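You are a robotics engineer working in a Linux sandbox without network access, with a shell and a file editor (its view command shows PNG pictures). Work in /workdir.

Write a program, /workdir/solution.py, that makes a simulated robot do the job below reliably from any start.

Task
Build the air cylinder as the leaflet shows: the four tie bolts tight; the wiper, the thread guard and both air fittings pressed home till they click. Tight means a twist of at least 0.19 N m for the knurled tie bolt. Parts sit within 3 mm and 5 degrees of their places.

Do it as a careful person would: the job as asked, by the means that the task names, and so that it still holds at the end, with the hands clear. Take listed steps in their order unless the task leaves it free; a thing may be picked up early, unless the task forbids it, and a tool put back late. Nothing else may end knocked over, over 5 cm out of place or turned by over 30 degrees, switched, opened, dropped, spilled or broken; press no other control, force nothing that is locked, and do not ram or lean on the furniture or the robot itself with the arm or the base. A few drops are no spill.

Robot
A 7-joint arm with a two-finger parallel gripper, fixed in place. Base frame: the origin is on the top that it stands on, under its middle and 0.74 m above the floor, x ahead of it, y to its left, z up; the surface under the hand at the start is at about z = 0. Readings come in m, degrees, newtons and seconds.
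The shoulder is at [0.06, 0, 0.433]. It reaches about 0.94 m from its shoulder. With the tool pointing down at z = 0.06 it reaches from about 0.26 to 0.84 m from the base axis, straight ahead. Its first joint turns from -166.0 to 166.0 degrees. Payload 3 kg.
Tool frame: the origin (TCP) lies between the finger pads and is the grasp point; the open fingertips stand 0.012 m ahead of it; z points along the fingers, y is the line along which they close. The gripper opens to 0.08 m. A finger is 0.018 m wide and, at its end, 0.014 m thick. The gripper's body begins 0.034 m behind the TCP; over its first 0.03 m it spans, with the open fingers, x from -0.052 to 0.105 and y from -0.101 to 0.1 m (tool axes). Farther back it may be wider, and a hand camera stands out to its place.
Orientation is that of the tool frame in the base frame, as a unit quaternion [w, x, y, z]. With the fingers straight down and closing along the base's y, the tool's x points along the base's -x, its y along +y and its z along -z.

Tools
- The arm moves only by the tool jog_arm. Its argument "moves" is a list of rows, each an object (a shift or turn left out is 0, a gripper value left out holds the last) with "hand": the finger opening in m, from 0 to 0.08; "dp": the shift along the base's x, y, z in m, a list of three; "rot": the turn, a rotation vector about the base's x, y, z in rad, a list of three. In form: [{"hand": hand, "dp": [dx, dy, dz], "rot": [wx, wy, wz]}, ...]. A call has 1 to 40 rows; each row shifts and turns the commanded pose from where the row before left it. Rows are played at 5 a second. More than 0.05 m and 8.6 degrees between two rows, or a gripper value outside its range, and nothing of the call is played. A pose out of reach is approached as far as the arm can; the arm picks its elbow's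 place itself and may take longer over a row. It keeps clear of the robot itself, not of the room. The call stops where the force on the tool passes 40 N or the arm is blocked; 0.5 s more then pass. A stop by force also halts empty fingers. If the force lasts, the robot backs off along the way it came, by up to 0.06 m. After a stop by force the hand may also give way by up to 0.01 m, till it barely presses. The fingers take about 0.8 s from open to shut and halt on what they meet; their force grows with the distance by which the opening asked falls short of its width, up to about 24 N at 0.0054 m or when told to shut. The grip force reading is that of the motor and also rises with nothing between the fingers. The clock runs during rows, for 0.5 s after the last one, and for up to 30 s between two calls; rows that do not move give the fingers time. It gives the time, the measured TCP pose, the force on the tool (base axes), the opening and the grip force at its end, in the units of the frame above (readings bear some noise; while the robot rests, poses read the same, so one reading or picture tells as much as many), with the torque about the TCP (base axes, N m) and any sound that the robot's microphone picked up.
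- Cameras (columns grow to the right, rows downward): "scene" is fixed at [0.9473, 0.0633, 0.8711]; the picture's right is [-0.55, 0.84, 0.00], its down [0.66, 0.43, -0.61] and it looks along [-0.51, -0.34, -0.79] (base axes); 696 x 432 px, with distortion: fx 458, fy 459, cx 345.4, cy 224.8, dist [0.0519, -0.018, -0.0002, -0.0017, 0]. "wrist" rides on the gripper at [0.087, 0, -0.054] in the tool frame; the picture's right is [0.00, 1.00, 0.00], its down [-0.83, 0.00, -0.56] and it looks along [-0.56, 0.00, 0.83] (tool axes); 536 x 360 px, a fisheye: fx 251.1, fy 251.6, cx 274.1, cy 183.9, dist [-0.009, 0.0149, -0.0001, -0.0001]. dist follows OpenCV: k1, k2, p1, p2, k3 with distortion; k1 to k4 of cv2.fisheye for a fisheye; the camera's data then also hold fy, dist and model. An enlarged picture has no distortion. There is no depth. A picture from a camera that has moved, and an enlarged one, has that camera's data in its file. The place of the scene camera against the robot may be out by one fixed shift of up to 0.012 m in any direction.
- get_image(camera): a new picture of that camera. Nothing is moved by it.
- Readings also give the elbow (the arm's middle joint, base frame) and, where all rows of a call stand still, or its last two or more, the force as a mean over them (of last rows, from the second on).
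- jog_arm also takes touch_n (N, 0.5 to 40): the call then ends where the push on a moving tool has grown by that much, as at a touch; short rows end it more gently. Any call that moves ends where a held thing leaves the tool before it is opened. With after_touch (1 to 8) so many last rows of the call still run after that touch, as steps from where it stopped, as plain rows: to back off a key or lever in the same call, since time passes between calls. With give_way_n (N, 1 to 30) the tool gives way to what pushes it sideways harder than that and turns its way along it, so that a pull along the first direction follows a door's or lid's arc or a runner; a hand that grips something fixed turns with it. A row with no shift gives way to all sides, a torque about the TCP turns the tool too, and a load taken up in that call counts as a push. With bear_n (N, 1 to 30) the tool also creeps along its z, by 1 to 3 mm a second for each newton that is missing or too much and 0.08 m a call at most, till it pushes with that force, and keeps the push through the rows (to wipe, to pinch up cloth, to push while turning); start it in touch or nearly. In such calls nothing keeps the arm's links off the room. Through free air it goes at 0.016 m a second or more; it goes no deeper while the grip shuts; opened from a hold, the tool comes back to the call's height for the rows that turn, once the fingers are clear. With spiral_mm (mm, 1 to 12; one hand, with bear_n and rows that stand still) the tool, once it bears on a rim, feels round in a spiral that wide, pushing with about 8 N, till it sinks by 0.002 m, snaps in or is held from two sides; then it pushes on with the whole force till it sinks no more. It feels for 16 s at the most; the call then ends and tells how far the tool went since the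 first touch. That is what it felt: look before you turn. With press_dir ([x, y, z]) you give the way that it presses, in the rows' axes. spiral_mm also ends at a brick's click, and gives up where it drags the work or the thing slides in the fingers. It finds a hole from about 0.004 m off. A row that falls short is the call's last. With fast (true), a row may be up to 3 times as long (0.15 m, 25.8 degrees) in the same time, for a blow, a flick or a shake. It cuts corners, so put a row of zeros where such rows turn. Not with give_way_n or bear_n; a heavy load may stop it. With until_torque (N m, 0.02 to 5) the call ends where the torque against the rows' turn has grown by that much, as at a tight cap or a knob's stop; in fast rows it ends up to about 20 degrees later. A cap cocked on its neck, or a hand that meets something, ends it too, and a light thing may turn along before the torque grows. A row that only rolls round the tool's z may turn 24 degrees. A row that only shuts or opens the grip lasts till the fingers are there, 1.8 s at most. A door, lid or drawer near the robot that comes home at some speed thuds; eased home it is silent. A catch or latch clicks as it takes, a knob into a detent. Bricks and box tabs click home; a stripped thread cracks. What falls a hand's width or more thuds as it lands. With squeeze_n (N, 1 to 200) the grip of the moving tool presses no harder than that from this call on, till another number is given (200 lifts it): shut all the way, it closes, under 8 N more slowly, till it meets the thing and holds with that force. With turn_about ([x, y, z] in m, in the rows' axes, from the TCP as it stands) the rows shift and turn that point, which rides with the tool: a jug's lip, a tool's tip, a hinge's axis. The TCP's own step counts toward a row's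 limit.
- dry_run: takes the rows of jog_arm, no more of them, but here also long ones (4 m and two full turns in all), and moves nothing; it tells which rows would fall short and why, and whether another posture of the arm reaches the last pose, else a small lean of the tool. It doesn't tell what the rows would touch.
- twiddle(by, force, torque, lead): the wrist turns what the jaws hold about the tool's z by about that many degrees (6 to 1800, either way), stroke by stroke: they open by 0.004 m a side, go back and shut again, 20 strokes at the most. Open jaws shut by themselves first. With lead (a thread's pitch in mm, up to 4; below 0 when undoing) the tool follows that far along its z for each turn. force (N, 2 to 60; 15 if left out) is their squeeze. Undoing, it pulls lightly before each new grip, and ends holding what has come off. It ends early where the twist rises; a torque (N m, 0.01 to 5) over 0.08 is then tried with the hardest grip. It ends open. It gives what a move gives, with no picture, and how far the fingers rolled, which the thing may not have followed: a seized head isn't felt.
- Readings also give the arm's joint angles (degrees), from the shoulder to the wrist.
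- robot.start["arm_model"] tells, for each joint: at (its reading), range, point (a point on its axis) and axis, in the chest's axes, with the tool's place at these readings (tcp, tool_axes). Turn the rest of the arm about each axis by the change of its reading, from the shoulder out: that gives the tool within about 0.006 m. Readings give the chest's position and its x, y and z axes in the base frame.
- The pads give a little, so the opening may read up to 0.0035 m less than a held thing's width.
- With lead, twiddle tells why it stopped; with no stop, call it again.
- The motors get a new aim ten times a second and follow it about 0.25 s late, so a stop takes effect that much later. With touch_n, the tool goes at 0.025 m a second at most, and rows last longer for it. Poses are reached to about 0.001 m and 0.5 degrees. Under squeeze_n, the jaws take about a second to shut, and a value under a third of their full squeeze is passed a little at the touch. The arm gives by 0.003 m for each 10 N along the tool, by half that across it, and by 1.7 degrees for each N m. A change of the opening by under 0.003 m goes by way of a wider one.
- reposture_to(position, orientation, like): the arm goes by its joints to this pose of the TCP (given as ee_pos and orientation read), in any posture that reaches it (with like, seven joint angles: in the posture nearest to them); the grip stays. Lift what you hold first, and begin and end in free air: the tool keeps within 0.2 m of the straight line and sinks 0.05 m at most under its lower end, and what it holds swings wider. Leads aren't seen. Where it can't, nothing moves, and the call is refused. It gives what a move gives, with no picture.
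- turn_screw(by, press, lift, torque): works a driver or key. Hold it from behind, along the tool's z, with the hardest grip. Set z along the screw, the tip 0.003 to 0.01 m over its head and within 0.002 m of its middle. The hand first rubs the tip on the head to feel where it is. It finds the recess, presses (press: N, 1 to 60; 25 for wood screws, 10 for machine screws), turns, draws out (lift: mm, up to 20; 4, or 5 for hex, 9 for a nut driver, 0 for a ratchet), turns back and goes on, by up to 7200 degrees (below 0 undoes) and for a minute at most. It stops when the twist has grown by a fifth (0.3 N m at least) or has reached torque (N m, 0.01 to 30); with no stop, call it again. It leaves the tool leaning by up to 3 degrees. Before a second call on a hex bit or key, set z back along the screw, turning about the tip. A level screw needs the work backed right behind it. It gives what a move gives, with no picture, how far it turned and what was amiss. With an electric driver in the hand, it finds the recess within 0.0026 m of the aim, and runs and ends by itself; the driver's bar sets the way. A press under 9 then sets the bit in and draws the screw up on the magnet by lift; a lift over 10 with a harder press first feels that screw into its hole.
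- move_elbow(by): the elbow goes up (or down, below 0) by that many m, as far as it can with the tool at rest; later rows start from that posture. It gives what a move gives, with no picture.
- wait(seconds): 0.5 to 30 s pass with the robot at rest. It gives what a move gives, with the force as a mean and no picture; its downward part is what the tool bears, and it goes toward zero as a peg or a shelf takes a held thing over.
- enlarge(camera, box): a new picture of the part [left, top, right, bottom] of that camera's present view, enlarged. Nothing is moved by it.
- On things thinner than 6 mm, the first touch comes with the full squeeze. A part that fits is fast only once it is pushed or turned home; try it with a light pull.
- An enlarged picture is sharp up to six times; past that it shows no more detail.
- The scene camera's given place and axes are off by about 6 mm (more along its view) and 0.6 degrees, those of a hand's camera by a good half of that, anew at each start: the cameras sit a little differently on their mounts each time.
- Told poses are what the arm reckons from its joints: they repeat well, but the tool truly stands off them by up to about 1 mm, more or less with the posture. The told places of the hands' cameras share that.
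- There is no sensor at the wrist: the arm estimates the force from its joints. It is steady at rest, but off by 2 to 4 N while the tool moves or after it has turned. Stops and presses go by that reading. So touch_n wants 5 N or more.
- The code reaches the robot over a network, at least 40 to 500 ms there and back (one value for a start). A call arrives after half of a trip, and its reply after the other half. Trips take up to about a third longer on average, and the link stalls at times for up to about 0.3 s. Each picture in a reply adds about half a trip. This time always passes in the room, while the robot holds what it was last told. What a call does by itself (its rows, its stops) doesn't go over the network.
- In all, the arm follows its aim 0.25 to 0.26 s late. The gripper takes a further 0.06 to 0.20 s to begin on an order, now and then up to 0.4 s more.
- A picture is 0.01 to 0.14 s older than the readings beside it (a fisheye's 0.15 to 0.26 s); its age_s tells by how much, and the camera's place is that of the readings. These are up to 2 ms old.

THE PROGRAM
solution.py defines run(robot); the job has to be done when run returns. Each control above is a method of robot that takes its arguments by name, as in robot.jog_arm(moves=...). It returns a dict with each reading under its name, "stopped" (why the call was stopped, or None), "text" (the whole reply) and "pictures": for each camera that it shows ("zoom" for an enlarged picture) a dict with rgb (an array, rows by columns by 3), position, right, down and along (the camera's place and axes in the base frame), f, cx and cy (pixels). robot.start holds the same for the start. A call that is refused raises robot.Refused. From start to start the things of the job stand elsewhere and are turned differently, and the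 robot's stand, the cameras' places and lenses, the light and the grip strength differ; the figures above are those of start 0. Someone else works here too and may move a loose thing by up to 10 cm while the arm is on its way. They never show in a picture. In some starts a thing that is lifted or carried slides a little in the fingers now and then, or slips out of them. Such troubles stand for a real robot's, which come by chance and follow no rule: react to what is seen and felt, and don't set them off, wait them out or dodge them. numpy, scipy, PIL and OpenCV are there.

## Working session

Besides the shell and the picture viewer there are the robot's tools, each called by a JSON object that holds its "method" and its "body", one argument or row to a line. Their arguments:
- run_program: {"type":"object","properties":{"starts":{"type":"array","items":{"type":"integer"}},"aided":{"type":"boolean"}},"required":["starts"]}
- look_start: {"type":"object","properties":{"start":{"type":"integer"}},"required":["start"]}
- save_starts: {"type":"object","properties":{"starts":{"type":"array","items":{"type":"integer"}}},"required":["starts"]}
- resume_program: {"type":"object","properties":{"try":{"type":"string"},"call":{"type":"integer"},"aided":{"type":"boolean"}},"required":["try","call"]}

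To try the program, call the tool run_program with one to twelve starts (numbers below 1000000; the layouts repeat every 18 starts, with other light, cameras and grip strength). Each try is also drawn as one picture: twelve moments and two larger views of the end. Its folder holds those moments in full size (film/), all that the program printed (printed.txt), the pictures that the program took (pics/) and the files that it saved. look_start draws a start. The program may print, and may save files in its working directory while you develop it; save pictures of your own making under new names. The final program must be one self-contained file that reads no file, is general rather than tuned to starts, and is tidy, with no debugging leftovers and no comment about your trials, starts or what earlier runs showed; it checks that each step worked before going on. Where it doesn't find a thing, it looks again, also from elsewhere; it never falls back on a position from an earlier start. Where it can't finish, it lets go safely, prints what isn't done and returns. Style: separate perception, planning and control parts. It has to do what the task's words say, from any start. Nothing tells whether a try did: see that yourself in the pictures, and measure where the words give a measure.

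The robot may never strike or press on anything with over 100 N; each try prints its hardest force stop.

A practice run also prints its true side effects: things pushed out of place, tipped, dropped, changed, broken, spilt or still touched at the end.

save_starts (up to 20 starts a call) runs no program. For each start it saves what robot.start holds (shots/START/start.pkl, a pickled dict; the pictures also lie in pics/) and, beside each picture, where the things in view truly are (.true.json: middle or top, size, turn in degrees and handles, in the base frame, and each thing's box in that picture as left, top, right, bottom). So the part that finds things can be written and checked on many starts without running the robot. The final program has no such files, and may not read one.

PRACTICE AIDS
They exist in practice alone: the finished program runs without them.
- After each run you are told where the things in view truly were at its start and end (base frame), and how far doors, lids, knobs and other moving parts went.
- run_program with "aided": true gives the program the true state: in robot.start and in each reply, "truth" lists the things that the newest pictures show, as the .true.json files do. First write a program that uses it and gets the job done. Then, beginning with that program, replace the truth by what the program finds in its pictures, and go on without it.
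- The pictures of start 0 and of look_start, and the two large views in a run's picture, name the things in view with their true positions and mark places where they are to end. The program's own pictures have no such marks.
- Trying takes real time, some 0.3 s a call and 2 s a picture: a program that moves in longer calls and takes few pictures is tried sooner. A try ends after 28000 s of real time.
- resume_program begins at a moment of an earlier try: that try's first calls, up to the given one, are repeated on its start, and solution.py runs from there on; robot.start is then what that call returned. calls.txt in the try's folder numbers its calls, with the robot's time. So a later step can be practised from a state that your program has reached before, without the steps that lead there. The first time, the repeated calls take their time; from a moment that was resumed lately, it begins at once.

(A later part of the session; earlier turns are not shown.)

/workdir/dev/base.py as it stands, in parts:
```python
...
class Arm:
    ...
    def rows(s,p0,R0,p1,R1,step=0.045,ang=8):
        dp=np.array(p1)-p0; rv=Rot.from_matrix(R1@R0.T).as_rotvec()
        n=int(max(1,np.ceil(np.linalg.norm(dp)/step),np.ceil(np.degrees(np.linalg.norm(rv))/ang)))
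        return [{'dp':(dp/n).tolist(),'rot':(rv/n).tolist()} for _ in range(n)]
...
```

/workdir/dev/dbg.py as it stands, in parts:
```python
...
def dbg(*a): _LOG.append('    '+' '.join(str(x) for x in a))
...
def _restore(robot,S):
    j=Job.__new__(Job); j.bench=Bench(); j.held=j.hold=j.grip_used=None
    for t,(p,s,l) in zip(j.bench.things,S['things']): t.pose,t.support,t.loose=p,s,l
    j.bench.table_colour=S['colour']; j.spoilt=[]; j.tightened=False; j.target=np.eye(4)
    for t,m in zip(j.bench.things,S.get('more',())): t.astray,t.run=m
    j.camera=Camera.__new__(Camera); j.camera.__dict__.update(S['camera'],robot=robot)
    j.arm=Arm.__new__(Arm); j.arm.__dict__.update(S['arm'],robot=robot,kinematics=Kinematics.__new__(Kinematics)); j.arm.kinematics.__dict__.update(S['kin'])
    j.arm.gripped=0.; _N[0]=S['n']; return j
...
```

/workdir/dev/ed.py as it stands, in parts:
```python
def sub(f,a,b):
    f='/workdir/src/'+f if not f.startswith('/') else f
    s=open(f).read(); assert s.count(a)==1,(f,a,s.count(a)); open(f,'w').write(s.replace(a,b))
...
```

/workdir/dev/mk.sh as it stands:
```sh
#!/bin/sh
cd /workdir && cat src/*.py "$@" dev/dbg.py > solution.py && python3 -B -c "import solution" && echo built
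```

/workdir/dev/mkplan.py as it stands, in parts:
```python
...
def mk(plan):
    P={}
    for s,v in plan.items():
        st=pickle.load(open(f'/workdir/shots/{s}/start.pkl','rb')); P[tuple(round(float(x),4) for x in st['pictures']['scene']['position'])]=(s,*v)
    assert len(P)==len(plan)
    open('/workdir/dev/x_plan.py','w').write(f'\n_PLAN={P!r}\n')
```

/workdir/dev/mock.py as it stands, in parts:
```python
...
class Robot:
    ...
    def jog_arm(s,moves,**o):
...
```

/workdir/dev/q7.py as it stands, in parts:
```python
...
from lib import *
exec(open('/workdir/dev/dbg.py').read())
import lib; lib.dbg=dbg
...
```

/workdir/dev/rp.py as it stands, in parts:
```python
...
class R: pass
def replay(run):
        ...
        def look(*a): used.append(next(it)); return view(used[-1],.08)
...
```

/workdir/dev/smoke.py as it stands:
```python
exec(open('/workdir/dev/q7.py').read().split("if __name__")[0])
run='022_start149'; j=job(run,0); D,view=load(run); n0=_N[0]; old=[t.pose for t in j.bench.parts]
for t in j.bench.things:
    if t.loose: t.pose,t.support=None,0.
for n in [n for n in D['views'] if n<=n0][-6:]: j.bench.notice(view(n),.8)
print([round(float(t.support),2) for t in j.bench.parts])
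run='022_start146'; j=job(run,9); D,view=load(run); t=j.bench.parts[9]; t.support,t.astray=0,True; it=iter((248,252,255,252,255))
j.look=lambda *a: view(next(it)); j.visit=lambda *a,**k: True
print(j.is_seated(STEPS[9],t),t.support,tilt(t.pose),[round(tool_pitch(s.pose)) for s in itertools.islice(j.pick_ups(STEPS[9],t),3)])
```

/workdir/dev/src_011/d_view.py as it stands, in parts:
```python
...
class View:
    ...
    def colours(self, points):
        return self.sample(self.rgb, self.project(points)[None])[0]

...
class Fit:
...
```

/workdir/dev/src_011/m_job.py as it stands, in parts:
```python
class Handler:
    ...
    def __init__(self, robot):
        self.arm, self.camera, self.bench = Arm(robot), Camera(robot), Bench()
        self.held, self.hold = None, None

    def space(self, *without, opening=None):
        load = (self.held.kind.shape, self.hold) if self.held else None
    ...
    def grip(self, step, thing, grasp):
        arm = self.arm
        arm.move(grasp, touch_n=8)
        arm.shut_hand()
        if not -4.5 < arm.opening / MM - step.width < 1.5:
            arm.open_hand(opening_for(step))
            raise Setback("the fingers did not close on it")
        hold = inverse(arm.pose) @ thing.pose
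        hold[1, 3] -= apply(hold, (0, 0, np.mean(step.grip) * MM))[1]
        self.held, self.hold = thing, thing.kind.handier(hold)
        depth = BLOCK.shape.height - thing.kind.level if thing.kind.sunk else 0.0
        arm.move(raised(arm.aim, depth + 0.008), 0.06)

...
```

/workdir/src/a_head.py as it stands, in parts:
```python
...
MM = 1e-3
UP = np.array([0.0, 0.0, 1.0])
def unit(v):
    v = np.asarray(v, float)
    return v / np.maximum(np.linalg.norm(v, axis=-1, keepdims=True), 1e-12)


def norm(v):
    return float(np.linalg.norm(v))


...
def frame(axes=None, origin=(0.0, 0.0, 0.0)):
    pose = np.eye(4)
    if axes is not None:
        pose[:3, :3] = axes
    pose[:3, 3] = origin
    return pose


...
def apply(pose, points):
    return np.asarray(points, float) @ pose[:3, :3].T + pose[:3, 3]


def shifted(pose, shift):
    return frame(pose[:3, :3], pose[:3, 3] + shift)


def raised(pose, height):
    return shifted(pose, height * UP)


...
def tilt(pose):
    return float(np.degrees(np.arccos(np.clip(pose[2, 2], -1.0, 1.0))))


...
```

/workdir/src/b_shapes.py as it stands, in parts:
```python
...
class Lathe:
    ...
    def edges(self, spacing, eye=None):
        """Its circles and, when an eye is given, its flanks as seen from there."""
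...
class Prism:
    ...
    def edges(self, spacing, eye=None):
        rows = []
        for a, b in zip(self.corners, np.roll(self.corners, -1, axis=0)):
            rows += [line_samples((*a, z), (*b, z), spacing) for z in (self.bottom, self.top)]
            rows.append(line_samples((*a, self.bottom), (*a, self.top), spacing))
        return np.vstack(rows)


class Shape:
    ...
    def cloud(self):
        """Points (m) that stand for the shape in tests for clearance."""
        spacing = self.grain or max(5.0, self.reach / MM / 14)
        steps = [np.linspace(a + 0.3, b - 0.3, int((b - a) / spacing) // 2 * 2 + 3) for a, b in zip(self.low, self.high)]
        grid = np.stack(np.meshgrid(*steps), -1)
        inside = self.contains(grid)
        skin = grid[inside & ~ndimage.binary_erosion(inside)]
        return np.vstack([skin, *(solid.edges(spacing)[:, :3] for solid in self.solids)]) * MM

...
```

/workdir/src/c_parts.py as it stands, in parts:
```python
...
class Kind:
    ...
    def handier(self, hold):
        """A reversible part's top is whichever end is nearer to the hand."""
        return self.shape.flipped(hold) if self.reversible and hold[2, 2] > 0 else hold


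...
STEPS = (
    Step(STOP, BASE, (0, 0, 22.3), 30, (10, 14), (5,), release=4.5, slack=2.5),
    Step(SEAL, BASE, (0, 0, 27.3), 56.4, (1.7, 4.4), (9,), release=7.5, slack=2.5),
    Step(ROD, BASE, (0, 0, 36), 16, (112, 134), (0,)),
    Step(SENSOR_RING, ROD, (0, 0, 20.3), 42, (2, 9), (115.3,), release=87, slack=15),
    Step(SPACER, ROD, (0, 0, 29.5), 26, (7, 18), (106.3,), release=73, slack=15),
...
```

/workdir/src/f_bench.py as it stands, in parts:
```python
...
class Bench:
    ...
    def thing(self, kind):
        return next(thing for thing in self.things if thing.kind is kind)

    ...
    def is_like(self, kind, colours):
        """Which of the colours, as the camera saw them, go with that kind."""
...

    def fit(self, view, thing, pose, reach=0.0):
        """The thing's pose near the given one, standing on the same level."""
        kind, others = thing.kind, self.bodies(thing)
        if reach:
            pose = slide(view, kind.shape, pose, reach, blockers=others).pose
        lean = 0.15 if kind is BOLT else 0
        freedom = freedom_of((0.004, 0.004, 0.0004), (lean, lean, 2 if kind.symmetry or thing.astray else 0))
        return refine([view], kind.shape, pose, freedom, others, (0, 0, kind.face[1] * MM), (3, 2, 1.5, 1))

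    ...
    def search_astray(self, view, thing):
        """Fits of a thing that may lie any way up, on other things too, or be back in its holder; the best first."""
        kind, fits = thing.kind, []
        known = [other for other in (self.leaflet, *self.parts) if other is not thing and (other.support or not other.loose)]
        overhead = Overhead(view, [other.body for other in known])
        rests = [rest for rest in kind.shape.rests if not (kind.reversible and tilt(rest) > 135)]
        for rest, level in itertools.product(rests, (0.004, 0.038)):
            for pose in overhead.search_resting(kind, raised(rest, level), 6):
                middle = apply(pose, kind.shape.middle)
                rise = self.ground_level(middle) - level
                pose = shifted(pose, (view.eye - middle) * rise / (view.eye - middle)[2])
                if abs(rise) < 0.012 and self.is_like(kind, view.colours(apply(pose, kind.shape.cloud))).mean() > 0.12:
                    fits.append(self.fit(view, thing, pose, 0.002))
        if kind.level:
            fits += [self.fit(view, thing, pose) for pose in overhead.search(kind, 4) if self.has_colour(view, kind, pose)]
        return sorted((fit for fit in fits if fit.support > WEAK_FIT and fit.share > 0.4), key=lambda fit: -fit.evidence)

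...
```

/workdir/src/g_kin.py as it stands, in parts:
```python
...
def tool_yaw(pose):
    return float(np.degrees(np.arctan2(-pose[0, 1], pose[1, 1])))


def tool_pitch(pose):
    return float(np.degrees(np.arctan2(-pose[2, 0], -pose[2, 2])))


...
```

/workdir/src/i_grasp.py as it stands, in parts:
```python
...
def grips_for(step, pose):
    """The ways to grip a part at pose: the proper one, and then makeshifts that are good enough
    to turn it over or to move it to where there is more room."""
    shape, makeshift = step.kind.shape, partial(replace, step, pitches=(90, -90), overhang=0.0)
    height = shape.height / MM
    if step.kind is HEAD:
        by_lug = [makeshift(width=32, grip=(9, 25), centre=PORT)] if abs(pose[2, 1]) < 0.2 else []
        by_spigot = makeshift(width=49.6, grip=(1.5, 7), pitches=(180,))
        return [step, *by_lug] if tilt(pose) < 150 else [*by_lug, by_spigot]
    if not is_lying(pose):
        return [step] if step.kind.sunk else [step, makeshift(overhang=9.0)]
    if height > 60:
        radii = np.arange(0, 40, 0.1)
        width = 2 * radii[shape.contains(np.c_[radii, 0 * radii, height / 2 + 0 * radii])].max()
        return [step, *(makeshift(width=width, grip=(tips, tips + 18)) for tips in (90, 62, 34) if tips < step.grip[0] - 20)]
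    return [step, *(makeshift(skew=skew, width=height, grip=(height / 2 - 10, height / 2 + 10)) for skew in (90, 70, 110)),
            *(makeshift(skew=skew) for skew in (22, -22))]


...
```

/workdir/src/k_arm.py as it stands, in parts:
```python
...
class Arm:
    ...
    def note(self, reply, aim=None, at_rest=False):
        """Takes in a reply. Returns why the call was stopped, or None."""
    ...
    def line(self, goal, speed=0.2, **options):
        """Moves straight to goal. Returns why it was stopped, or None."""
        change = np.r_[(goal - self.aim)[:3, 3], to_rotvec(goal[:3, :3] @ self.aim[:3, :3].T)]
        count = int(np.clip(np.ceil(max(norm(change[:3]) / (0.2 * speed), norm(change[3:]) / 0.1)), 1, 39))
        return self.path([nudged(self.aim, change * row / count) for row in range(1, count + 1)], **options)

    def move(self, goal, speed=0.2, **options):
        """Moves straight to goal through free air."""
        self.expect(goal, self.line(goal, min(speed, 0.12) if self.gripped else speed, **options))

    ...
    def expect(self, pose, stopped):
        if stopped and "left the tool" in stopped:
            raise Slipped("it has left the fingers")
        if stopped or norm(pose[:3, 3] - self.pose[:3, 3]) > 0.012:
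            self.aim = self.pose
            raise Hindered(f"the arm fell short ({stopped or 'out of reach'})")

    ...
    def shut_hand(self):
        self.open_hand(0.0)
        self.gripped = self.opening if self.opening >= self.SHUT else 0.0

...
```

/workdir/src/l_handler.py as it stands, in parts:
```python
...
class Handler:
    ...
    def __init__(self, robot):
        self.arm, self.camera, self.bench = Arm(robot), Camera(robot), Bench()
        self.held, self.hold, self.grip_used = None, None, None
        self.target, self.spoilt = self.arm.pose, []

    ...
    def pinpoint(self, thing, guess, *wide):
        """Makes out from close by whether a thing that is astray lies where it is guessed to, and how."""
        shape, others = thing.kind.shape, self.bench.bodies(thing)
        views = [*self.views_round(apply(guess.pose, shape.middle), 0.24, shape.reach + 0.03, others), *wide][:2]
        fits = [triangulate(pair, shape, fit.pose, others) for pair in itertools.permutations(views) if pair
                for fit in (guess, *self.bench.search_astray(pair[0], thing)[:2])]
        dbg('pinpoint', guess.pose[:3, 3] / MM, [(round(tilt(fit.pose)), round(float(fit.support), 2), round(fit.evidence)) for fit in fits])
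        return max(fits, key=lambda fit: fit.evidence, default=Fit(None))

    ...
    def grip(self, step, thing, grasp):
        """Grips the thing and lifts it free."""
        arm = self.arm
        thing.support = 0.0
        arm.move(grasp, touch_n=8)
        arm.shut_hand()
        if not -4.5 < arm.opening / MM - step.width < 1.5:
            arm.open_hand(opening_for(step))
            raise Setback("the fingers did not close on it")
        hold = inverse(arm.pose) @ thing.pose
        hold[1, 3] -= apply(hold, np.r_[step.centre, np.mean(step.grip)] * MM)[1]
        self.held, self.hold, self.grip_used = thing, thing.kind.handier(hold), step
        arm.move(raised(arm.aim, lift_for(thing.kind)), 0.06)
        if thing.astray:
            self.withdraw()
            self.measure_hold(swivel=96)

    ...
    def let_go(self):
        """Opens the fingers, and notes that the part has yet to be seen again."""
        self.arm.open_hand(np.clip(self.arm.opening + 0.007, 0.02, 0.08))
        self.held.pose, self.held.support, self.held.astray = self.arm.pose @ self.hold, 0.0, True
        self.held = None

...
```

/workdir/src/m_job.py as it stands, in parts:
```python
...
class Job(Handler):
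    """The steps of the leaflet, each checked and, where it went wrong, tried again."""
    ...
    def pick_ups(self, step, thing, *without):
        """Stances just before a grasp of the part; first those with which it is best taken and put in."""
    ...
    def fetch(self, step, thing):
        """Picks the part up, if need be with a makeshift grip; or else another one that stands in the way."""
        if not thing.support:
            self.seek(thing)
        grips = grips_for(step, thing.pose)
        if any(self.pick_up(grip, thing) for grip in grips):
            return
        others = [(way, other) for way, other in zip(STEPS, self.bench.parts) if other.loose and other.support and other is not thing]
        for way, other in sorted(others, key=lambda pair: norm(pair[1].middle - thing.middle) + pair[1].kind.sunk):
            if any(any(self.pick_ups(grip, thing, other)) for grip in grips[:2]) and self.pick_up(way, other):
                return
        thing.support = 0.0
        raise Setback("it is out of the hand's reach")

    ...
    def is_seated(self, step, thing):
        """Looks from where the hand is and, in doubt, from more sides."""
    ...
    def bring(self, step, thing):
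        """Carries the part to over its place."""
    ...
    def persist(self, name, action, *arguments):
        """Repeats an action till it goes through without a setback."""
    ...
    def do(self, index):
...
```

View /workdir/pics/a.png

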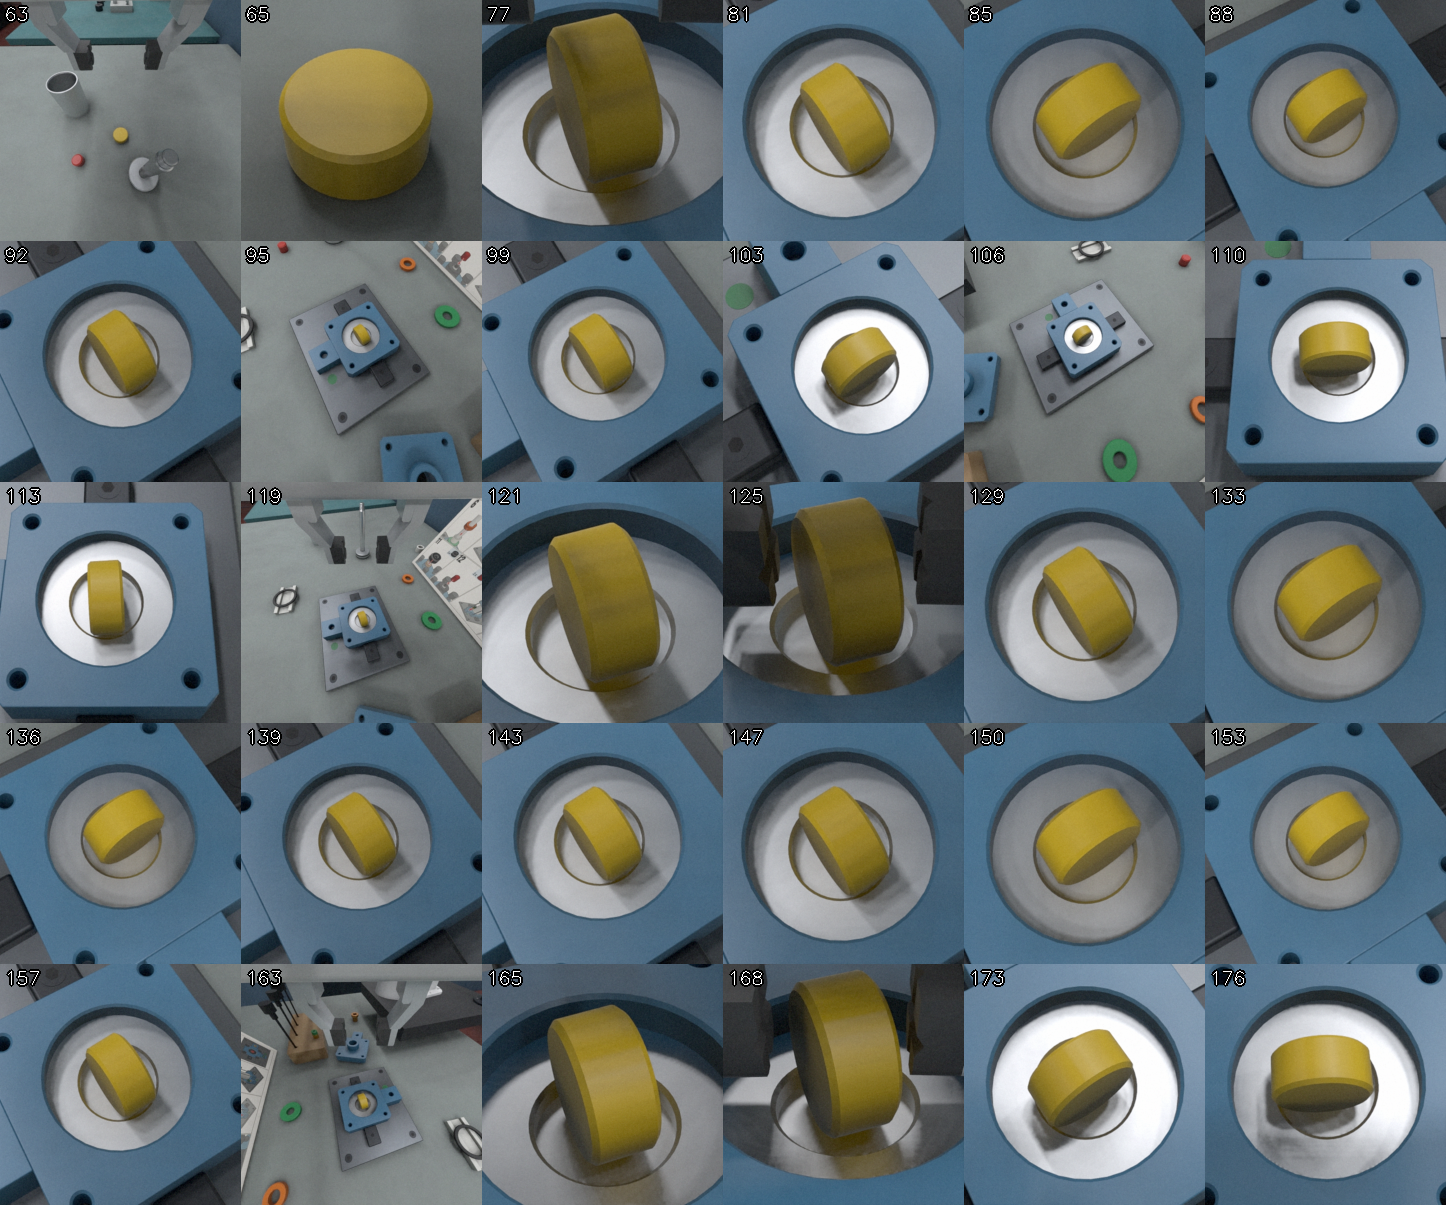

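```bash
cd /workdir && python3 dev/slips.py 01 02 | tail -90; cat dev/x_drop.py; cat dev/ed.py; cat dev/mockall.sh; cat dev/mock.py | head -120
```

```text
019 111 yellow air jog 204->204  FAIL
019 111 green air jog 208->208 d=66 z=56 t0 FAIL
019 112 bolt jog 149->192  
019 112 green air swing 257->257 d=240 z=9 t90 
019 115 end stop jog 165->165 d=6 z=7 t0 FAIL
019 115 barrel sea jog 150->150 d=9 z=12 t0 FAIL
019 115 sensor jog 189->189 d=69 z=5 t0 FAIL
019 115 head jog 102->102 d=55 z=21 t0 FAIL
019 117 end stop jog 197->197 d=85 z=7 t0 FAIL
019 117 barrel sea jog 188->188 d=76 z=12 t0 FAIL
019 117 piston jog 301->301 d=78 z=75 t0 FAIL
019 117 cylinder b jog 255->255 d=78 z=45 t0 FAIL
019 117 head jog 53->164 d=26 z=21 t0 FAIL
019 118 piston jog 133->299 d=1 z=75 t0 
019 118 piston swing 299->299 d=1 z=75 t0 
019 120 piston jog 284->284 d=2 z=75 t0 FAIL
019 120 cylinder b jog 155->155 d=3 z=45 t0 FAIL
019 120 head jog 139->139 d=31 z=21 t0 FAIL
019 120 bolt jog 296->296  FAIL
019 120 wiper jog 96->96 d=8 z=9 t0 FAIL
019 120 guard jog 98->98 d=19 z=9 t89 FAIL
019 120 green air jog 119->119 d=40 z=45 t0 FAIL
019 122 barrel sea jog 172->172 d=2 z=12 t0 FAIL
019 122 piston jog 298->298 d=67 z=75 t0 FAIL
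019 122 spacer jog 106->106 d=6 z=9 t0 FAIL
019 122 cylinder b jog 89->217 d=3 z=45 t0 FAIL
019 122 bolt jog 231->231  FAIL
019 122 bush jog 106->106 d=26 z=14 t0 FAIL
019 122 green air jog 98->98 d=58 z=56 t0 FAIL
020 128 end stop swing 197->210 d=27 z=7 t0 
020 128 guard swing 104->107 d=4 z=10 t0 
020 130 wiper swing 145->148 d=112 z=9 t180 
020 131 head jog 69->69 d=18 z=21 t0 
020 132 piston jog 133->257 d=2 z=75 t0 
020 138 end stop jog 30->196 d=14 z=7 t0 
020 141 bolt jog 150->192  
020 142 spacer jog 30->42 d=8 z=9 t0 FAIL
020 142 spacer jog 42->43 d=8 z=9 t0 FAIL
020 142 spacer swing 222->237 d=149 z=9 t0 FAIL
020 142 spacer jog 23->180 d=10 z=9 t0 FAIL
020 142 head swing 220->226 d=151 z=21 t180 FAIL
020 143 head swing 260->259 d=19 z=21 t0 FAIL
020 143 bolt jog 150->193  FAIL
022 144 barrel sea jog 135->135 d=25 z=12 t20 FAIL
022 144 piston jog 244->244 d=24 z=17 t98 FAIL
022 144 cylinder b jog 201->201 d=46 z=29 t90 FAIL
022 144 head jog 164->164 d=96 z=21 t0 FAIL
022 144 bolt jog 265->265  FAIL
022 145 end stop jog 142->142 d=340 z=-733 t180 FAIL
022 147 end stop jog 30->196 d=42 z=7 t180 FAIL
022 147 end stop swing 196->196 d=42 z=7 t180 FAIL
022 147 piston jog 245->245 d=22 z=17 t98 FAIL
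022 147 sensor jog 22->175 d=1 z=5 t0 FAIL
022 147 cylinder b jog 200->200 d=8 z=29 t90 FAIL
022 147 head jog 164->164 d=31 z=21 t0 FAIL
022 147 bolt jog 264->264  FAIL
022 148 piston jog 244->244 d=65 z=75 t0 FAIL
022 148 sensor jog 137->137 d=62 z=5 t0 FAIL
022 148 cylinder b jog 200->200 d=57 z=29 t90 FAIL
022 148 head jog 163->163 d=62 z=21 t0 FAIL
022 149 head jog 71->225 d=76 z=21 t0 
022 151 cylinder b jog 200->200 d=42 z=29 t90 FAIL
022 151 bolt jog 265->265  FAIL
022 153 barrel sea jog 134->134 d=31 z=9 t14 FAIL
022 153 piston jog 248->247 d=31 z=17 t98 FAIL
022 153 bumper swing 231->230 d=146 z=5 t0 FAIL
022 153 cylinder b jog 200->200 d=1 z=29 t90 FAIL
022 153 head jog 159->159 d=49 z=21 t3 FAIL
022 154 head jog 164->163 d=111 z=21 t3 FAIL
022 156 head jog 163->163 d=51 z=22 t3 FAIL
022 156 bolt jog 183->188  FAIL
022 156 wiper jog 139->138 d=180 z=9 t180 FAIL
022 156 guard jog 140->140 d=174 z=9 t89 FAIL
022 156 yellow air jog 149->149  FAIL
022 157 piston jog 244->244 d=18 z=17 t98 FAIL
022 157 bumper jog 137->137 d=119 z=5 t0 FAIL
022 157 cylinder b jog 201->201 d=8 z=29 t90 FAIL
022 157 head jog 164->164 d=17 z=21 t0 FAIL
022 157 bolt jog 265->265  FAIL
024 160 barrel sea swing 190->190 d=2044 z=-712 t90 FAIL
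024 161 spacer swing 228->205 d=85 z=14 t96 FAIL
024 162 head jog 54->53 d=11 z=21 t0 
026 174 barrel sea jog 33->79 d=11 z=12 t0 
026 174 bolt jog 192->312  
026 177 bolt jog 149->192  
026 178 bolt jog 150->192  
027 188 yellow air jog 59->78  
027 188 green air jog 82->221 d=26 z=49 t90 
027 200 spacer jog 28->224 d=54 z=9 t180 
123
def _run(robot):
    start,last,drops=_PLAN[min(_PLAN,key=lambda k:norm(np.subtract(k,robot.start['pictures']['scene']['position'])))]
    rng=np.random.default_rng(start); j=Job(robot)
    if not drops: return j.run()
    Job.tighten=lambda j:None; Job.ATTEMPTS=7; grip=Job.grip
    def g(j,step,thing,grasp):
        grip(j,step,thing,grasp); mode=drops.pop(j.bench.parts.index(thing),None); a=j.arm
        if not mode: return
        if mode=='C': rows=[{'hand':a.opening+.006},{},{},{'hand':0.}]
        elif mode=='T':
            j.follow(j.space().way_up(a.stance,.10))
            ax=a.aim[:3,1]*(1 if tool_pitch(a.aim)>-25 else -1)*(1 if rng.uniform()<.5 or tool_pitch(a.aim)<-25 else -1)
            a.line(nudged(raised(a.aim,.02),np.r_[0,0,0,ax*.5]),touch_n=15)
            r=(ax*.14).tolist(); rows=[{'rot':r},{'rot':r,'hand':min(a.opening+.02,.08)},{'rot':r},{},{},{'hand':0.}]
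        else:
            way=j.space().way_up(a.stance,j.bench.floor(thing)); d=unit((way[1].pose-way[0].pose)[:3,3]); L=norm((way[1].pose-way[0].pose)[:3,3])
            if mode=='A': a.move(shifted(a.aim,d*rng.uniform(0,max(L-.06,.001))))
            else: j.follow(way); d=turn('z',a.kinematics.bearing(a.aim[:3,3])+90*np.sign(wrap(a.kinematics.bearing(j.bench.base.middle)-a.kinematics.bearing(a.aim[:3,3]))))[:,0]*1.4
            dp=(d*.02).tolist(); rows=[{'dp':dp,'hand':a.opening+.008},{'dp':dp},{'dp':dp},{},{'hand':0.}]
        dbg('DROP',mode)
        robot.jog_arm(moves=[{'rot':[0.,0.,0.],**r} for r in rows]); a.note(robot.jog_arm(moves=[{'hand':0.},a.STILL]))
    Job.grip=g
    j.persist("looking round",j.prepare)
    for i in range(last+1):
        try: j.do(i)
        except Setback:
            dbg('GAVE UP',i); print('GAVE UP',i)
            if i in (0,2,6,7) or j.arm.reply['clock']>1500: return
            if j.held: j.let_go()
def sub(f,a,b):
    f='/workdir/src/'+f if not f.startswith('/') else f
    s=open(f).read(); assert s.count(a)==1,(f,a,s.count(a)); open(f,'w').write(s.replace(a,b))
def between(f,a,b,new):
    f='/workdir/src/'+f if not f.startswith('/') else f
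    s=open(f).read(); assert s.count(a)==1,(f,a,s.count(a)); i=s.index(a); k=s.index(b,i+1) if b else len(s); open(f,'w').write(s[:i]+new+s[k:])
#!/bin/sh
cd /workdir; export OMP_NUM_THREADS=1
echo ${@:-6 2 4 0 1 3 5 7 8 9 10 11 12 13 14 15 16 17} | tr ' ' '\n' | xargs -P2 -I@ sh -c 'timeout 400 python3 -u dev/mock.py @ 2>&1 | uniq | tail -12'
# kinematic mock: runs the job's logic and planner on the saved layouts, with perception stubbed
import sys; sys.path.insert(0,'/workdir/dev')
from lib import *
import lib
L=pickle.load(open('/workdir/dev/snaps.pkl','rb'))
LOG=[]
lib.dbg=lambda *a: LOG.append(a)
class Robot:
    class Refused(Exception): pass
    def __init__(s,n):
        s.start=pickle.load(open(f'/workdir/shots/{n}/start.pkl','rb')); s.k=Kinematics(s.start); s.p=tool_of(s.start); s.q=np.array(s.start['joint angles']); s.w=.08; s.n=0
    def rep(s,st=None,text='',**k):
        s.n+=1
        return dict(ee_pos=s.p[:3,3].copy(),orientation=np.roll(Rotation.from_matrix(s.p[:3,:3]).as_quat(),1),opening=s.w,stopped=st,text=text,contact_force=[0,0,0],**{'joint angles':s.q,'mean force':[0,0,0]},**k)
    def wait(s,seconds): return s.rep()
    def reposture_to(s,position,orientation,like):
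        s.p=tool_of(dict(ee_pos=position,orientation=orientation)); s.q=np.array(like); LOG.append(('swing',s.q)); return s.rep()
    def twiddle(s,by,torque,lead,force):
        s.w=.0377; s.step=STEPS[12]; R=s.__dict__.setdefault('R',{}); k=tuple((s.p[:2,3]*50+.37).round()); d=min(by,2190-R.get(k,0)); R[k]=R.get(k,0)+d; LOG.append(('tw',s.q.round()))
        return s.rep('the twist at the wrist rose to the torque asked for' if d<by else None,**{'fingers rolled':d})
    def jog_arm(s,moves,**o):
        assert len(moves)<=40; st=None; j=s.job
        for m in moves:
            assert norm(m.get('dp',0))<=.05 and norm(m.get('rot',0))<.15,m
            s.p=nudged(s.p,np.r_[m.get('dp',[0,0,0]),m.get('rot',[0,0,0])])
            if 'hand' in m: s.w=m['hand'] or s.w-.014
        text=''
        if j.held and 'touch_n' in o:
            d=(s.p@j.hold-j.seat_of(s.step))[:3,3]
            if norm(d[:2])<.01 and d[2]<0: s.p=raised(s.p,-d[2]); st="touch on the row's line"; text='heard: click'*s.step.clicks
        q=s.q
        for it in range(300):
            tool,P,A=s.k.forward(q); miss=np.r_[s.p[:3,3]-tool[:3,3],.3*to_rotvec(s.p[:3,:3]@tool[:3,:3].T)]
            if norm(miss)<2e-4: break
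            J=np.c_[np.cross(A,tool[:3,3]-P),.3*A]
            for _ in range(3):
                d=np.degrees(J@np.linalg.solve(J.T@J+2e-5*np.eye(6),miss)); w=q+d*min(1,2/abs(d).max()); c=np.clip(w,*s.k.limits.T)
                if (c==w).all(): break
                J=J*(c==w)[:,None]
            q=c
        else: print('UNREACHABLE',s.step.kind.name,s.p[:3,3])
        s.q=q; g=j.space().arm_gap(q)
        if g<-.002: print('ARM GAP',s.step.kind.name,round(g*1000),q.round())
        return s.rep(st,text)
Job.ATTEMPTS=5
_route=Space.route
def route(s,a,g,f,air):
    r=_route(s,a,g,f,air)
    if r: LOG.append(('route','v'*len(r[1])+'!'*(air<.01)))
    return r
Space.route=route
class V:
    def __init__(s,tool): s.tool=tool
Camera.take=lambda s,tool,*a: V(tool)
Bench.has_colour=lambda *a: True
Bench.notice=lambda *a,**k: None
Bench.fit=lambda s,v,t,p,r=0: Fit(p,.8,1)
lib.refine=lambda v,s,p,*a,**k: Fit(p,.8,1)
lib.slide=lambda v,s,p,*a,**k: Fit(p,.8,1)
lib.fit_held=lambda v,s,h,*a,**k: Fit(v.tool@h,.8,1)
lib.fit_thread=lambda v,p: p
def _seek(j,t):
    if t.astray:
        sh=t.kind.shape; rest=max(sh.rests,key=lambda r:r[2,:3]@t.pose[2,:3] if t.kind.symmetry else -abs(tilt(r)-tilt(t.pose)))
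        t.pose=frame(turn('z',heading(t.pose@inverse(rest)) if t.kind.symmetry else np.degrees(np.arctan2(t.pose[1,2],t.pose[0,2]))),t.middle*(1,1,0))@rest
    t.support=.8
Handler.seek=_seek
_ins=Job.inspect
Job.inspect=lambda j,st,t,proud=0.,reach=.005:_ins(j,st,t,-.0058 if proud<0 else proud,reach)
def setup(n):
    r=Robot(n); j=r.job=Job(r); r.step=STEPS[0]
    for t,(p,s,l) in zip(j.bench.things,L[n]['things']): t.pose,t.support,t.loose=p,s,l
    return r,j
if __name__=='__main__':
  for n in map(int,sys.argv[1:]):
    r,j=setup(n); t0=time.time(); out=[]
    for i,st in enumerate(STEPS):
        r.step=st; LOG.clear()
        try: j.do(i)
        except Setback as e: print('  FAIL',st.kind.name,e); j.held=None; j.arm.gripped=0.; j.bench.parts[i].pose=j.seat_of(st); j.bench.parts[i].loose=False
        out.append('/'.join(str(round(a[-1])) for a in LOG if a[0]=='close look')+'f'*sum(a[0]=='swing' and abs(a[1][4])>np.clip(50+2*a[1][5],50,130) for a in LOG)+''.join(a[1] for a in LOG if a[0]=='route'))
        if i==12: out.append(str([(int(a[1][3]),int(a[1][4])) for a in LOG if a[0]=='tw'][-4:]))
    print(n,' '.join(out),'calls',r.n,'cpu %.0f'%(time.time()-t0),flush=True)
```

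```bash
cd /workdir && cp -r src dev/src_028 && cat > dev/e1.py <<'EOF'
from ed import *
sub('f_bench.py','''    def fit(self, view, thing, pose, reach=0.0):''','''    def shows_colour(self, view, kind, pose):
        """Whether enough of that kind's colour is seen at a pose of any tilt."""
        return self.is_like(kind, view.colours(apply(pose, kind.shape.cloud))).mean() > 0.12

    def fit(self, view, thing, pose, reach=0.0):''')
sub('f_bench.py','''self.is_like(kind, view.colours(apply(pose, kind.shape.cloud))).mean() > 0.12:
                    fits''','''self.shows_colour(view, kind, pose):
                    fits''')
sub('l_handler.py','''        return max(fits, key=lambda fit: fit.evidence, default=Fit(None))''','''        fits = [fit for fit in fits if any(self.bench.shows_colour(view, thing.kind, fit.pose) for view in views)]
        return max(fits, key=lambda fit: fit.evidence, default=Fit(None))''')
EOF
cd dev && python3 e1.py && cd .. && cat > dev/r1.py <<'EOF'
exec(open('/workdir/dev/rp.py').read())
j,view,ns=replay('028_start213'); t=j.bench.parts[0]; t.support,t.astray=0,True
it=iter((95,98,101,105,108)); j.look=lambda *a: view(next(it)); j.visit=lambda *a,**k: True
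print(j.is_seated(STEPS[0],t),t.support,t.middle/MM,tilt(t.pose))
j.bench.parts[2].pose=frame(None,(.09,.56,0)); t.pose=frame(None,(.222,.354,0)); t.support=.8
for g in grips_for(STEPS[0],t.pose): print([(round(tool_yaw(s.pose)),round(tool_pitch(s.pose))) for s in itertools.islice(j.pick_ups(g,t),5)])
j,view,ns=replay('028_start214'); t=j.bench.parts[0]; j.visit=lambda *a,**k: True
for seq in ((77,81,85,88,92),(125,129,133,136,139),(143,147,150,153,157),(168,173,176,179,182)):
    t.support,t.astray=0,True
    it=iter(seq); j.look=lambda *a: view(next(it))
    print(j.is_seated(STEPS[0],t),t.support,t.middle/MM,tilt(t.pose))
for g in grips_for(STEPS[0],t.pose): print(g.skew,g.overhang,[(round(tool_yaw(s.pose)),round(tool_pitch(s.pose))) for s in itertools.islice(j.pick_ups(g,t),5)])
EOF
python3 dev/r1.py
```

```text
    seated 0.4743750811837548 0.8024691358024691 [ 0.05  0.08 -1.64] 20.66175170641037 0.0
    seated 0.33743042844728693 0.7714285714285715 [ 0.04 -0.36 -4.41] 17.888614807045162 0.0
    seated 0.3313948597144197 0.7673469387755102 [-0.27 -0.16 -3.99] 18.310297872175624 0.0
    pinpoint [330.36 379.89  24.3 ] [(165, 0.48, 32), (25, 0.49, 42)]
False 0 [453.97 729.35   7.  ] 0.0
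[(10, -10), (-170, 0), (-170, 10), (20, -20), (10, -20)]
[(10, -20), (-170, 18), (20, -20), (-170, 10), (10, -10)]
    seated 0.16867674452241915 0.756 [-0.27  0.01 -5.22] 17.077885304610476 0.0
    seated 0.2576078952987117 0.7827868852459017 [ 0.11 -0.41 -1.89] 20.40596890743533 0.0
    seated 0.28822271008622385 0.7786885245901639 [-0.25  0.14 -1.93] 20.371220355161817 0.0
    pinpoint [279.71 329.75  24.3 ] [(173, 0.31, -10), (90, 0.7, 122), (161, 0.34, -2), (158, 0.43, 24)]
False 0.7006095962048771 [279.73 328.17  37.59] 89.60682125692293
    seated 0.27507195953805225 0.9128630705394191 [-0.05 -0.13  2.9 ] 25.20327110780703 0.0
    seated 0.2678149519057218 0.7745901639344263 [ 0.04 -0.32 -2.56] 19.743792315438313 0.0
    seated 0.3027379648530927 0.7745901639344263 [-0.24  0.08 -4.81] 17.485464243533542 0.0
    pinpoint [279.71 329.75  24.3 ] [(24, 0.46, 31), (90, 0.72, 125), (23, 0.44, 28), (164, 0.35, -1)]
False 0.7195155794318823 [279.89 328.13  36.86] 89.76241010196276
    seated 0.29359020548800174 0.7886178861788617 [-0.7   0.29 -1.06] 21.24448448359868 0.0
    seated 0.2810843413831914 0.8122448979591836 [ 0.2  -0.27  1.76] 24.060650766944374 0.0
    seated 0.2952000549529716 0.7868852459016393 [-0.32 -0.05 -1.81] 20.48526815232767 0.0
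    pinpoint [279.71 329.75  24.3 ] [(27, 0.47, 32), (90, 0.75, 135), (161, 0.33, -6), (158, 0.4, 13), (8, 0.32, -7)]
False 0.7493287526613283 [279.82 328.33  36.76] 89.71698090933509
    seated 0.13859140606067172 0.7446808510638298 [-0.25  0.07 -4.74] 17.557921896445265 0.0
    seated 0.2882604253239744 0.7868852459016393 [ 0.16  0.08 -2.29] 20.006568121201646 0.0
    seated 0.24873797689437832 0.7918367346938775 [ 0.15  0.14 -1.3 ] 21.003382497099494 0.0
    pinpoint [279.71 329.75  24.3 ] [(170, 0.31, -11), (17, 0.3, -13), (90, 0.69, 117)]
False 0.6900626770187648 [279.96 328.01  37.47] 89.89993858789525
0.0 0.0 []
90 0.0 []
70 0.0 []
110 0.0 []
22 0.0 []
-22 0.0 []
```

```bash
cd /workdir && cat > dev/e1.py <<'EOF'
from ed import *
sub('i_grasp.py','''    return [step, *(makeshift(skew=skew, width=height, grip=(height / 2 - 10, height / 2 + 10)) for skew in (90, 70, 110)),
            *(makeshift(skew=skew) for skew in (22, -22))]''','''    by_ends = [makeshift(skew=skew, width=height, grip=(height / 2 - 10, height / 2 + 10), overhang=overhang)
               for skew in (90, 70, 110) for overhang in (0.0, 0.6 * shape.radius / MM)]
    return [step, *by_ends, *(makeshift(skew=skew) for skew in (22, -22))]''')
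sub('l_handler.py','''        """Grips the thing and lifts it free."""
        arm = self.arm
        thing.support = 0.0
        arm.move(grasp, touch_n=8)
        arm.shut_hand()''','''        """Grips the thing and lifts it free. Beside one that is astray, the fingertips may meet what it lies on."""
        arm, back = self.arm, unit((self.arm.aim - grasp)[:3, 3])
        thing.support = 0.0
        self.grips_tried.append(step)
        stopped = arm.line(grasp, touch_n=8)
        if stopped and thing.astray:
            stopped = arm.line(shifted(arm.aim, 1.5 * MM * back))
        arm.expect(grasp, stopped)
        arm.shut_hand()''')
sub('l_handler.py','''        self.held, self.hold, self.grip_used = thing, thing.kind.handier(hold), step
''','''        self.held, self.hold = thing, thing.kind.handier(hold)
        self.grip_used, self.grips_tried = step, []
''')
sub('l_handler.py','''        self.held, self.hold, self.grip_used = None, None, None
''','''        self.held, self.hold = None, None
        self.grip_used, self.grips_tried = None, []
''')
sub('m_job.py','''        grips = grips_for(step, thing.pose)
''','''        grips = sorted(grips_for(step, thing.pose), key=lambda grip: self.grips_tried.count(grip) // 2)
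''')
sub('/workdir/dev/dbg.py','j.held=j.hold=j.grip_used=None','j.held=j.hold=j.grip_used=None; j.grips_tried=[]')
EOF
cd dev && python3 e1.py && cd .. && python3 dev/r1.py | tail -10; cat dev/mkplan.py; cat dev/x_plan.py | cut -c1-600; cat dev/sum2.py
```

```text
False 0.6900626770187648 [279.96 328.01  37.47] 89.89993858789525
0.0 0.0 []
90 0.0 []
90 9.0 [(94, -38), (-86, 32), (94, -30), (-86, 29), (-86, 25)]
70 0.0 []
70 9.0 [(-106, 0), (74, 0), (74, -10), (-106, -10), (74, 10)]
110 0.0 []
110 9.0 [(114, 0), (-66, 0), (114, -10), (-66, -10), (114, 10)]
22 0.0 []
-22 0.0 []
import pickle
def mk(plan):
    P={}
    for s,v in plan.items():
        st=pickle.load(open(f'/workdir/shots/{s}/start.pkl','rb')); P[tuple(round(float(x),4) for x in st['pictures']['scene']['position'])]=(s,*v)
    assert len(P)==len(plan)
    open('/workdir/dev/x_plan.py','w').write(f'\n_PLAN={P!r}\n')

_PLAN={(0.7943, 0.9581, 0.95): (149, 16, {}), (-0.265, 1.0719, 1.1088): (146, 16, {}), (0.084, 0.2831, 1.1114): (150, 16, {}), (0.5354, -0.04, 1.0885): (144, 8, {1: 'T', 2: 'T', 6: 'T', 7: 'T', 8: 'T'}), (0.067, 1.2323, 0.6567): (145, 8, {0: 'T', 2: 'T', 6: 'T', 7: 'T'}), (0.1383, 0.4296, 1.0795): (147, 8, {2: 'T', 4: 'T', 6: 'T', 7: 'T', 8: 'T'}), (-0.1151, 0.4811, 1.0948): (148, 8, {2: 'T', 3: 'T', 6: 'T', 7: 'T'}), (0.0057, 0.4222, 1.0301): (151, 8, {2: 'T', 6: 'T', 7: 'T', 8: 'T'}), (0.844, 0.1609, 1.4156): (153, 8, {1: 'T', 2: 'T', 6: 'T', 7: 'T'}), (0.9885, 0.9878, 0.9085): (154, 16, {7:
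import sys,re,pickle
# compact summary of steps with setbacks: sum2.py run [steps]
run=sys.argv[1]; want=set(map(int,sys.argv[2:])); txt=open(f'/workdir/runs/{run}/log.txt').read().replace('===== bush proper','')
for part in txt.split('=====')[1:]:
    L=part.split('\n'); i=int(L[0].split()[-1])
    if (want and i not in want) or (not want and 'SETBACK' not in part): continue
    out=[]; n=0; n0=None
    for l in L[1:]:
        if l[:1].isdigit(): n=int(l.split()[0]); n0=n0 or n; continue
        l=l.strip(); x=re.sub(r'[\[\]]',' ',l).split()
        if not l: continue
        if x[0]=='candidate': o=f'c{float(x[1]):.2f}'.replace('0.','.')
        elif x[0]=='pinpoint':
            f=eval(l[l.index(']')+1:]); b=max(f,key=lambda t:t[2]) if f else None; o=f'P{n}'+(f'({b[0]},{b[1]},{b[2]})' if b else '-')
        elif x[0]=='close': o=f'look{n}:{float(x[2]):.2f}/p{float(x[-1]):.0f}'
        elif x[0]=='hold': o=f'hold{n}:{float(x[1]):.2f}/'+(f'{float(x[-1]):.0f}' if 'NO' not in l else 'NT')
        elif x[0]=='mate': continue
        elif x[0]=='down': o=f'd{float(x[-1]):.0f}'
        elif x[0]=='seated': o=f'seat{n}:{float(x[1]):.2f}/{float(x[5]):.1f}'
        elif x[0]=='SETBACK': o='<'+l[8:].replace('it was ','').replace('it is ','').replace('the ','')[:24]+'>'
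        elif x[0]=='pressed': o='click' if x[-1]!='0' else 'press'
        elif x[0]=='set': o=f'setdown{n}/{float(x[-1]):.0f}'
        else: o=l[:30]
        if not out or out[-1]!=o: out.append(o)
    s=' '.join(out).replace('<it slipped out of finger>','slip'); print(f'{i} [{n-(n0 or n)}]',s[:600 if want else 330])
```

```bash
cd /workdir && cat > dev/e1.py <<'EOF'
from ed import *
sub('i_grasp.py','for skew in (90, 70, 110) for','for skew in (85, 70, 110) for')
sub('b_shapes.py','''        return np.vstack([skin, *(solid.edges(spacing)[:, :3] for solid in self.solids)]) * MM''','''        edges = np.vstack([part.edges(spacing)[:, :3] for part in (*self.solids, *self.bores)])
        return np.vstack([skin, np.clip(edges, self.low, self.high)]) * MM''')
EOF
cd dev && python3 e1.py && cd .. && python3 dev/r1.py | tail -10; python3 dev/smoke.py; dev/mockall.sh 0 1 2 3 4 5 6 7 15 16
cat > dev/x_over.py <<'EOF'

class _Stop(Exception): pass
def _run(robot):
    start,last,drops=_PLAN[min(_PLAN,key=lambda k:norm(np.subtract(k,robot.start['pictures']['scene']['position'])))]
    rng=np.random.default_rng(start); j=Job(robot)
    if not drops and last==16: return j.run()
    Job.tighten=lambda j:None; Job.ATTEMPTS=8; bring=Job.bring; so=Job.set_out; look=Job.look
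    def s(j,*a,**k):
        j.came=j.arm.aim; j.way=so(j,*a,**k); return j.way
    def l(j,*a):
        if _N[0]>_CAP: raise _Stop
        return look(j,*a)
    def b(j,step,thing):
        bring(j,step,thing); mode=drops.pop(j.bench.parts.index(thing),None); a=j.arm
        if not mode or _N[0]>_CAP-70: return
        hover,top=a.aim,j.way[0].pose
        if mode=='D':
            top=raised(hover,max(top[2,3]-hover[2,3],.015)*rng.uniform(.3,1)); a.line(top); d=(hover-top)[:3,3]; r=0
        else:
            r=rng.uniform(.01,.09); d=r*unit((top-j.came)[:3,3]*(1,1,0)); a.line(top); a.line(shifted(top,-d),touch_n=15)
        n=max(int(np.ceil(norm(d)/.015)),2); rows=[{'dp':(d/n).tolist()} for _ in range(n)]+[{},{},{},{'hand':0.}]; rows[0]['hand']=min(a.opening+.008,.08)
        dbg('DROP',mode,round(r*1000))
        robot.jog_arm(moves=[{'rot':[0.,0.,0.],**r} for r in rows]); a.note(robot.jog_arm(moves=[{'hand':0.},a.STILL]))
    Job.bring=b; Job.set_out=s; Job.look=l
    j.persist("looking round",j.prepare)
    for i in range(last+1):
        try: j.do(i)
        except _Stop: return print('CAP',i)
        except Setback:
            dbg('GAVE UP',i); print('GAVE UP',i)
            if i in (0,2,6,7): return
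            if j.held: j.let_go()
    print('END')
def print(*a,_p=print):
    if a[0] in('CAP','GAVE UP','END') or ':' not in a[0] or 'Error' in a[0]: _p(*a)
EOF
```

```text
False 0.6900626770187648 [279.96 328.01  37.47] 89.89993858789525
0.0 0.0 []
85 0.0 []
85 9.0 [(89, 0), (-91, 0), (89, -10), (89, 10), (-91, -10)]
70 0.0 []
70 9.0 [(-106, 0), (74, 0), (74, -10), (-106, -10), (74, 10)]
110 0.0 []
110 9.0 [(114, 0), (-66, 0), (114, -10), (-66, 10)]
22 0.0 []
-22 0.0 []
[0.88, 0.84, 0.76, 0.88, 0.82, 0.88, 0.73, 0.8, 0.71, 0.87, 0.79, 0.75, 0.81, 0.8, 0.9, 0.86, 0.82]
False 0.5660349176745822 1.347488283576034 [0, 0, 0]
1 0!! 0!! 18!! 18!! 0!! 0!! -56!! 0!! 0!! 0!! 0!! -10!! 0!!!!!!!!!!!!!!!! [(129, 0), (123, 1), (136, 0), (117, 1)] 0!! 0!! 0!! -57!! calls 341 cpu 120
0 0!! 0!! 0!! 0!! 0!! 0!! -56!! 0!! 0!! 0!! 0!! 0!! 0!!!!!!!!!!!!!!!! [(137, -1), (136, 0), (147, 1), (128, 0)] 0!! -10!! 0!! -57!! calls 339 cpu 130
2 0!! 0!! 0!! 0!! 0!! 0!! -52!! -48!! 0!! 0!! -10!! 0!! 0fff!!!!!!!v!!!!!!v!v!! [(164, 0), (162, 1), (142, 152), (155, 0)] 10!! 0!! 0!! -57!! calls 345 cpu 121
3 0!! 0!! 10!! 0!! 0!! 0!! -56!! 0!! 0!! 0!! 0!! 0!! 0!!!!!!!!!!!!!!!! [(151, 0), (149, 0), (159, 1), (142, 0)] 0!! 0!! 0!! -57!! calls 339 cpu 133
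4 0!! 0!! 0!! 0!! 0!! 18!! -56!! 0!! 0!! 0!! 0!! 0!! 0!!!!!!!!!!!!!!!! [(144, 0), (141, 0), (152, 0), (134, 0)] 25!v! 0!! 0!! -57!! calls 342 cpu 119
5 -10!! 0!! 0!! 0!! -10!! 0!! -56!! -48!! 0!! 0!! -10!! 0!! 0fff!!!!!!!v!!!!!!v!v!! [(159, 0), (161, 0), (138, -154), (152, 0)] 0!! -10!! 0!! -57!! calls 344 cpu 137
Still running in the background as job /tmp/bash_jobs.1000/2c81f63f29b5 (pid 12558).
```

{"method": "save_starts", "body": {
  "starts": [213,214,217,218,219,220,221,222,223,224,225,226]
}}

```text
shots/213: start.pkl, pics/000_scene.true.json, pics/000_wrist.true.json
shots/214: start.pkl, pics/000_scene.true.json, pics/000_wrist.true.json
shots/217: start.pkl, pics/000_scene.true.json, pics/000_wrist.true.json
shots/218: start.pkl, pics/000_scene.true.json, pics/000_wrist.true.json
shots/219: start.pkl, pics/000_scene.true.json, pics/000_wrist.true.json
shots/220: start.pkl, pics/000_scene.true.json, pics/000_wrist.true.json
shots/221: start.pkl, pics/000_scene.true.json, pics/000_wrist.true.json
shots/222: start.pkl, pics/000_scene.true.json, pics/000_wrist.true.json
shots/223: start.pkl, pics/000_scene.true.json, pics/000_wrist.true.json
shots/224: start.pkl, pics/000_scene.true.json, pics/000_wrist.true.json
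shots/225: start.pkl, pics/000_scene.true.json, pics/000_wrist.true.json
shots/226: start.pkl, pics/000_scene.true.json, pics/000_wrist.true.json
```

```bash
cd /workdir && tail -4 /tmp/bash_jobs.1000/2c81f63f29b5/stdout | tr -d '!' && cat > dev/e1.py <<'EOF'
from mkplan import mk
def d(s,first=0): return {i+first:c for i,c in enumerate(s) if c!='.'}
mk({213:(8,d('.ODOODODO')),214:(8,d('.D.OOO.OD')),217:(7,d('OO.DOODO')),218:(7,d('OOOOD.OD')),219:(7,d('ODO.OOO.')),220:(8,d('OO.O.ODOO')),
    221:(16,d('O.O.OOOOO',8)),222:(16,d('.D..DOOOO',8)),223:(16,d('..DOODODO',8)),224:(16,d('O..DOODOD',8)),225:(16,d('.O.OOOOOO',8)),226:(16,d('D.O.DDOOD',8))})
open('/workdir/dev/x_plan.py','a').write('_CAP=680\n')
EOF
cd dev && python3 e1.py && cd .. && dev/mk.sh && cat dev/x_plan.py dev/x_over.py >> solution.py && python3 -B -c "import solution"
```

```text
6 0 0 10 -10 -10 -10 -56 -10vv 0 0 18v 0 18fffffff [(166, -1), (140, -153), (148, 150), (160, 0)] 0 10 0 -45 calls 343 cpu 208
16 0 0 0 0 10 0 -56 -20 0 0 0 0 18 [(157, 1), (154, 0), (164, 0), (147, 0)] 0 0 0 -57 calls 345 cpu 117
yellow end stop: it, or a part in its way, first had to be moved
15 0/29 0 0 0 0 0 -56 0 0 0 0 0 0 [(144, 0), (141, 0), (152, -1), (134, -1)] 0 0 0 -57 calls 355 cpu 140
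built
```

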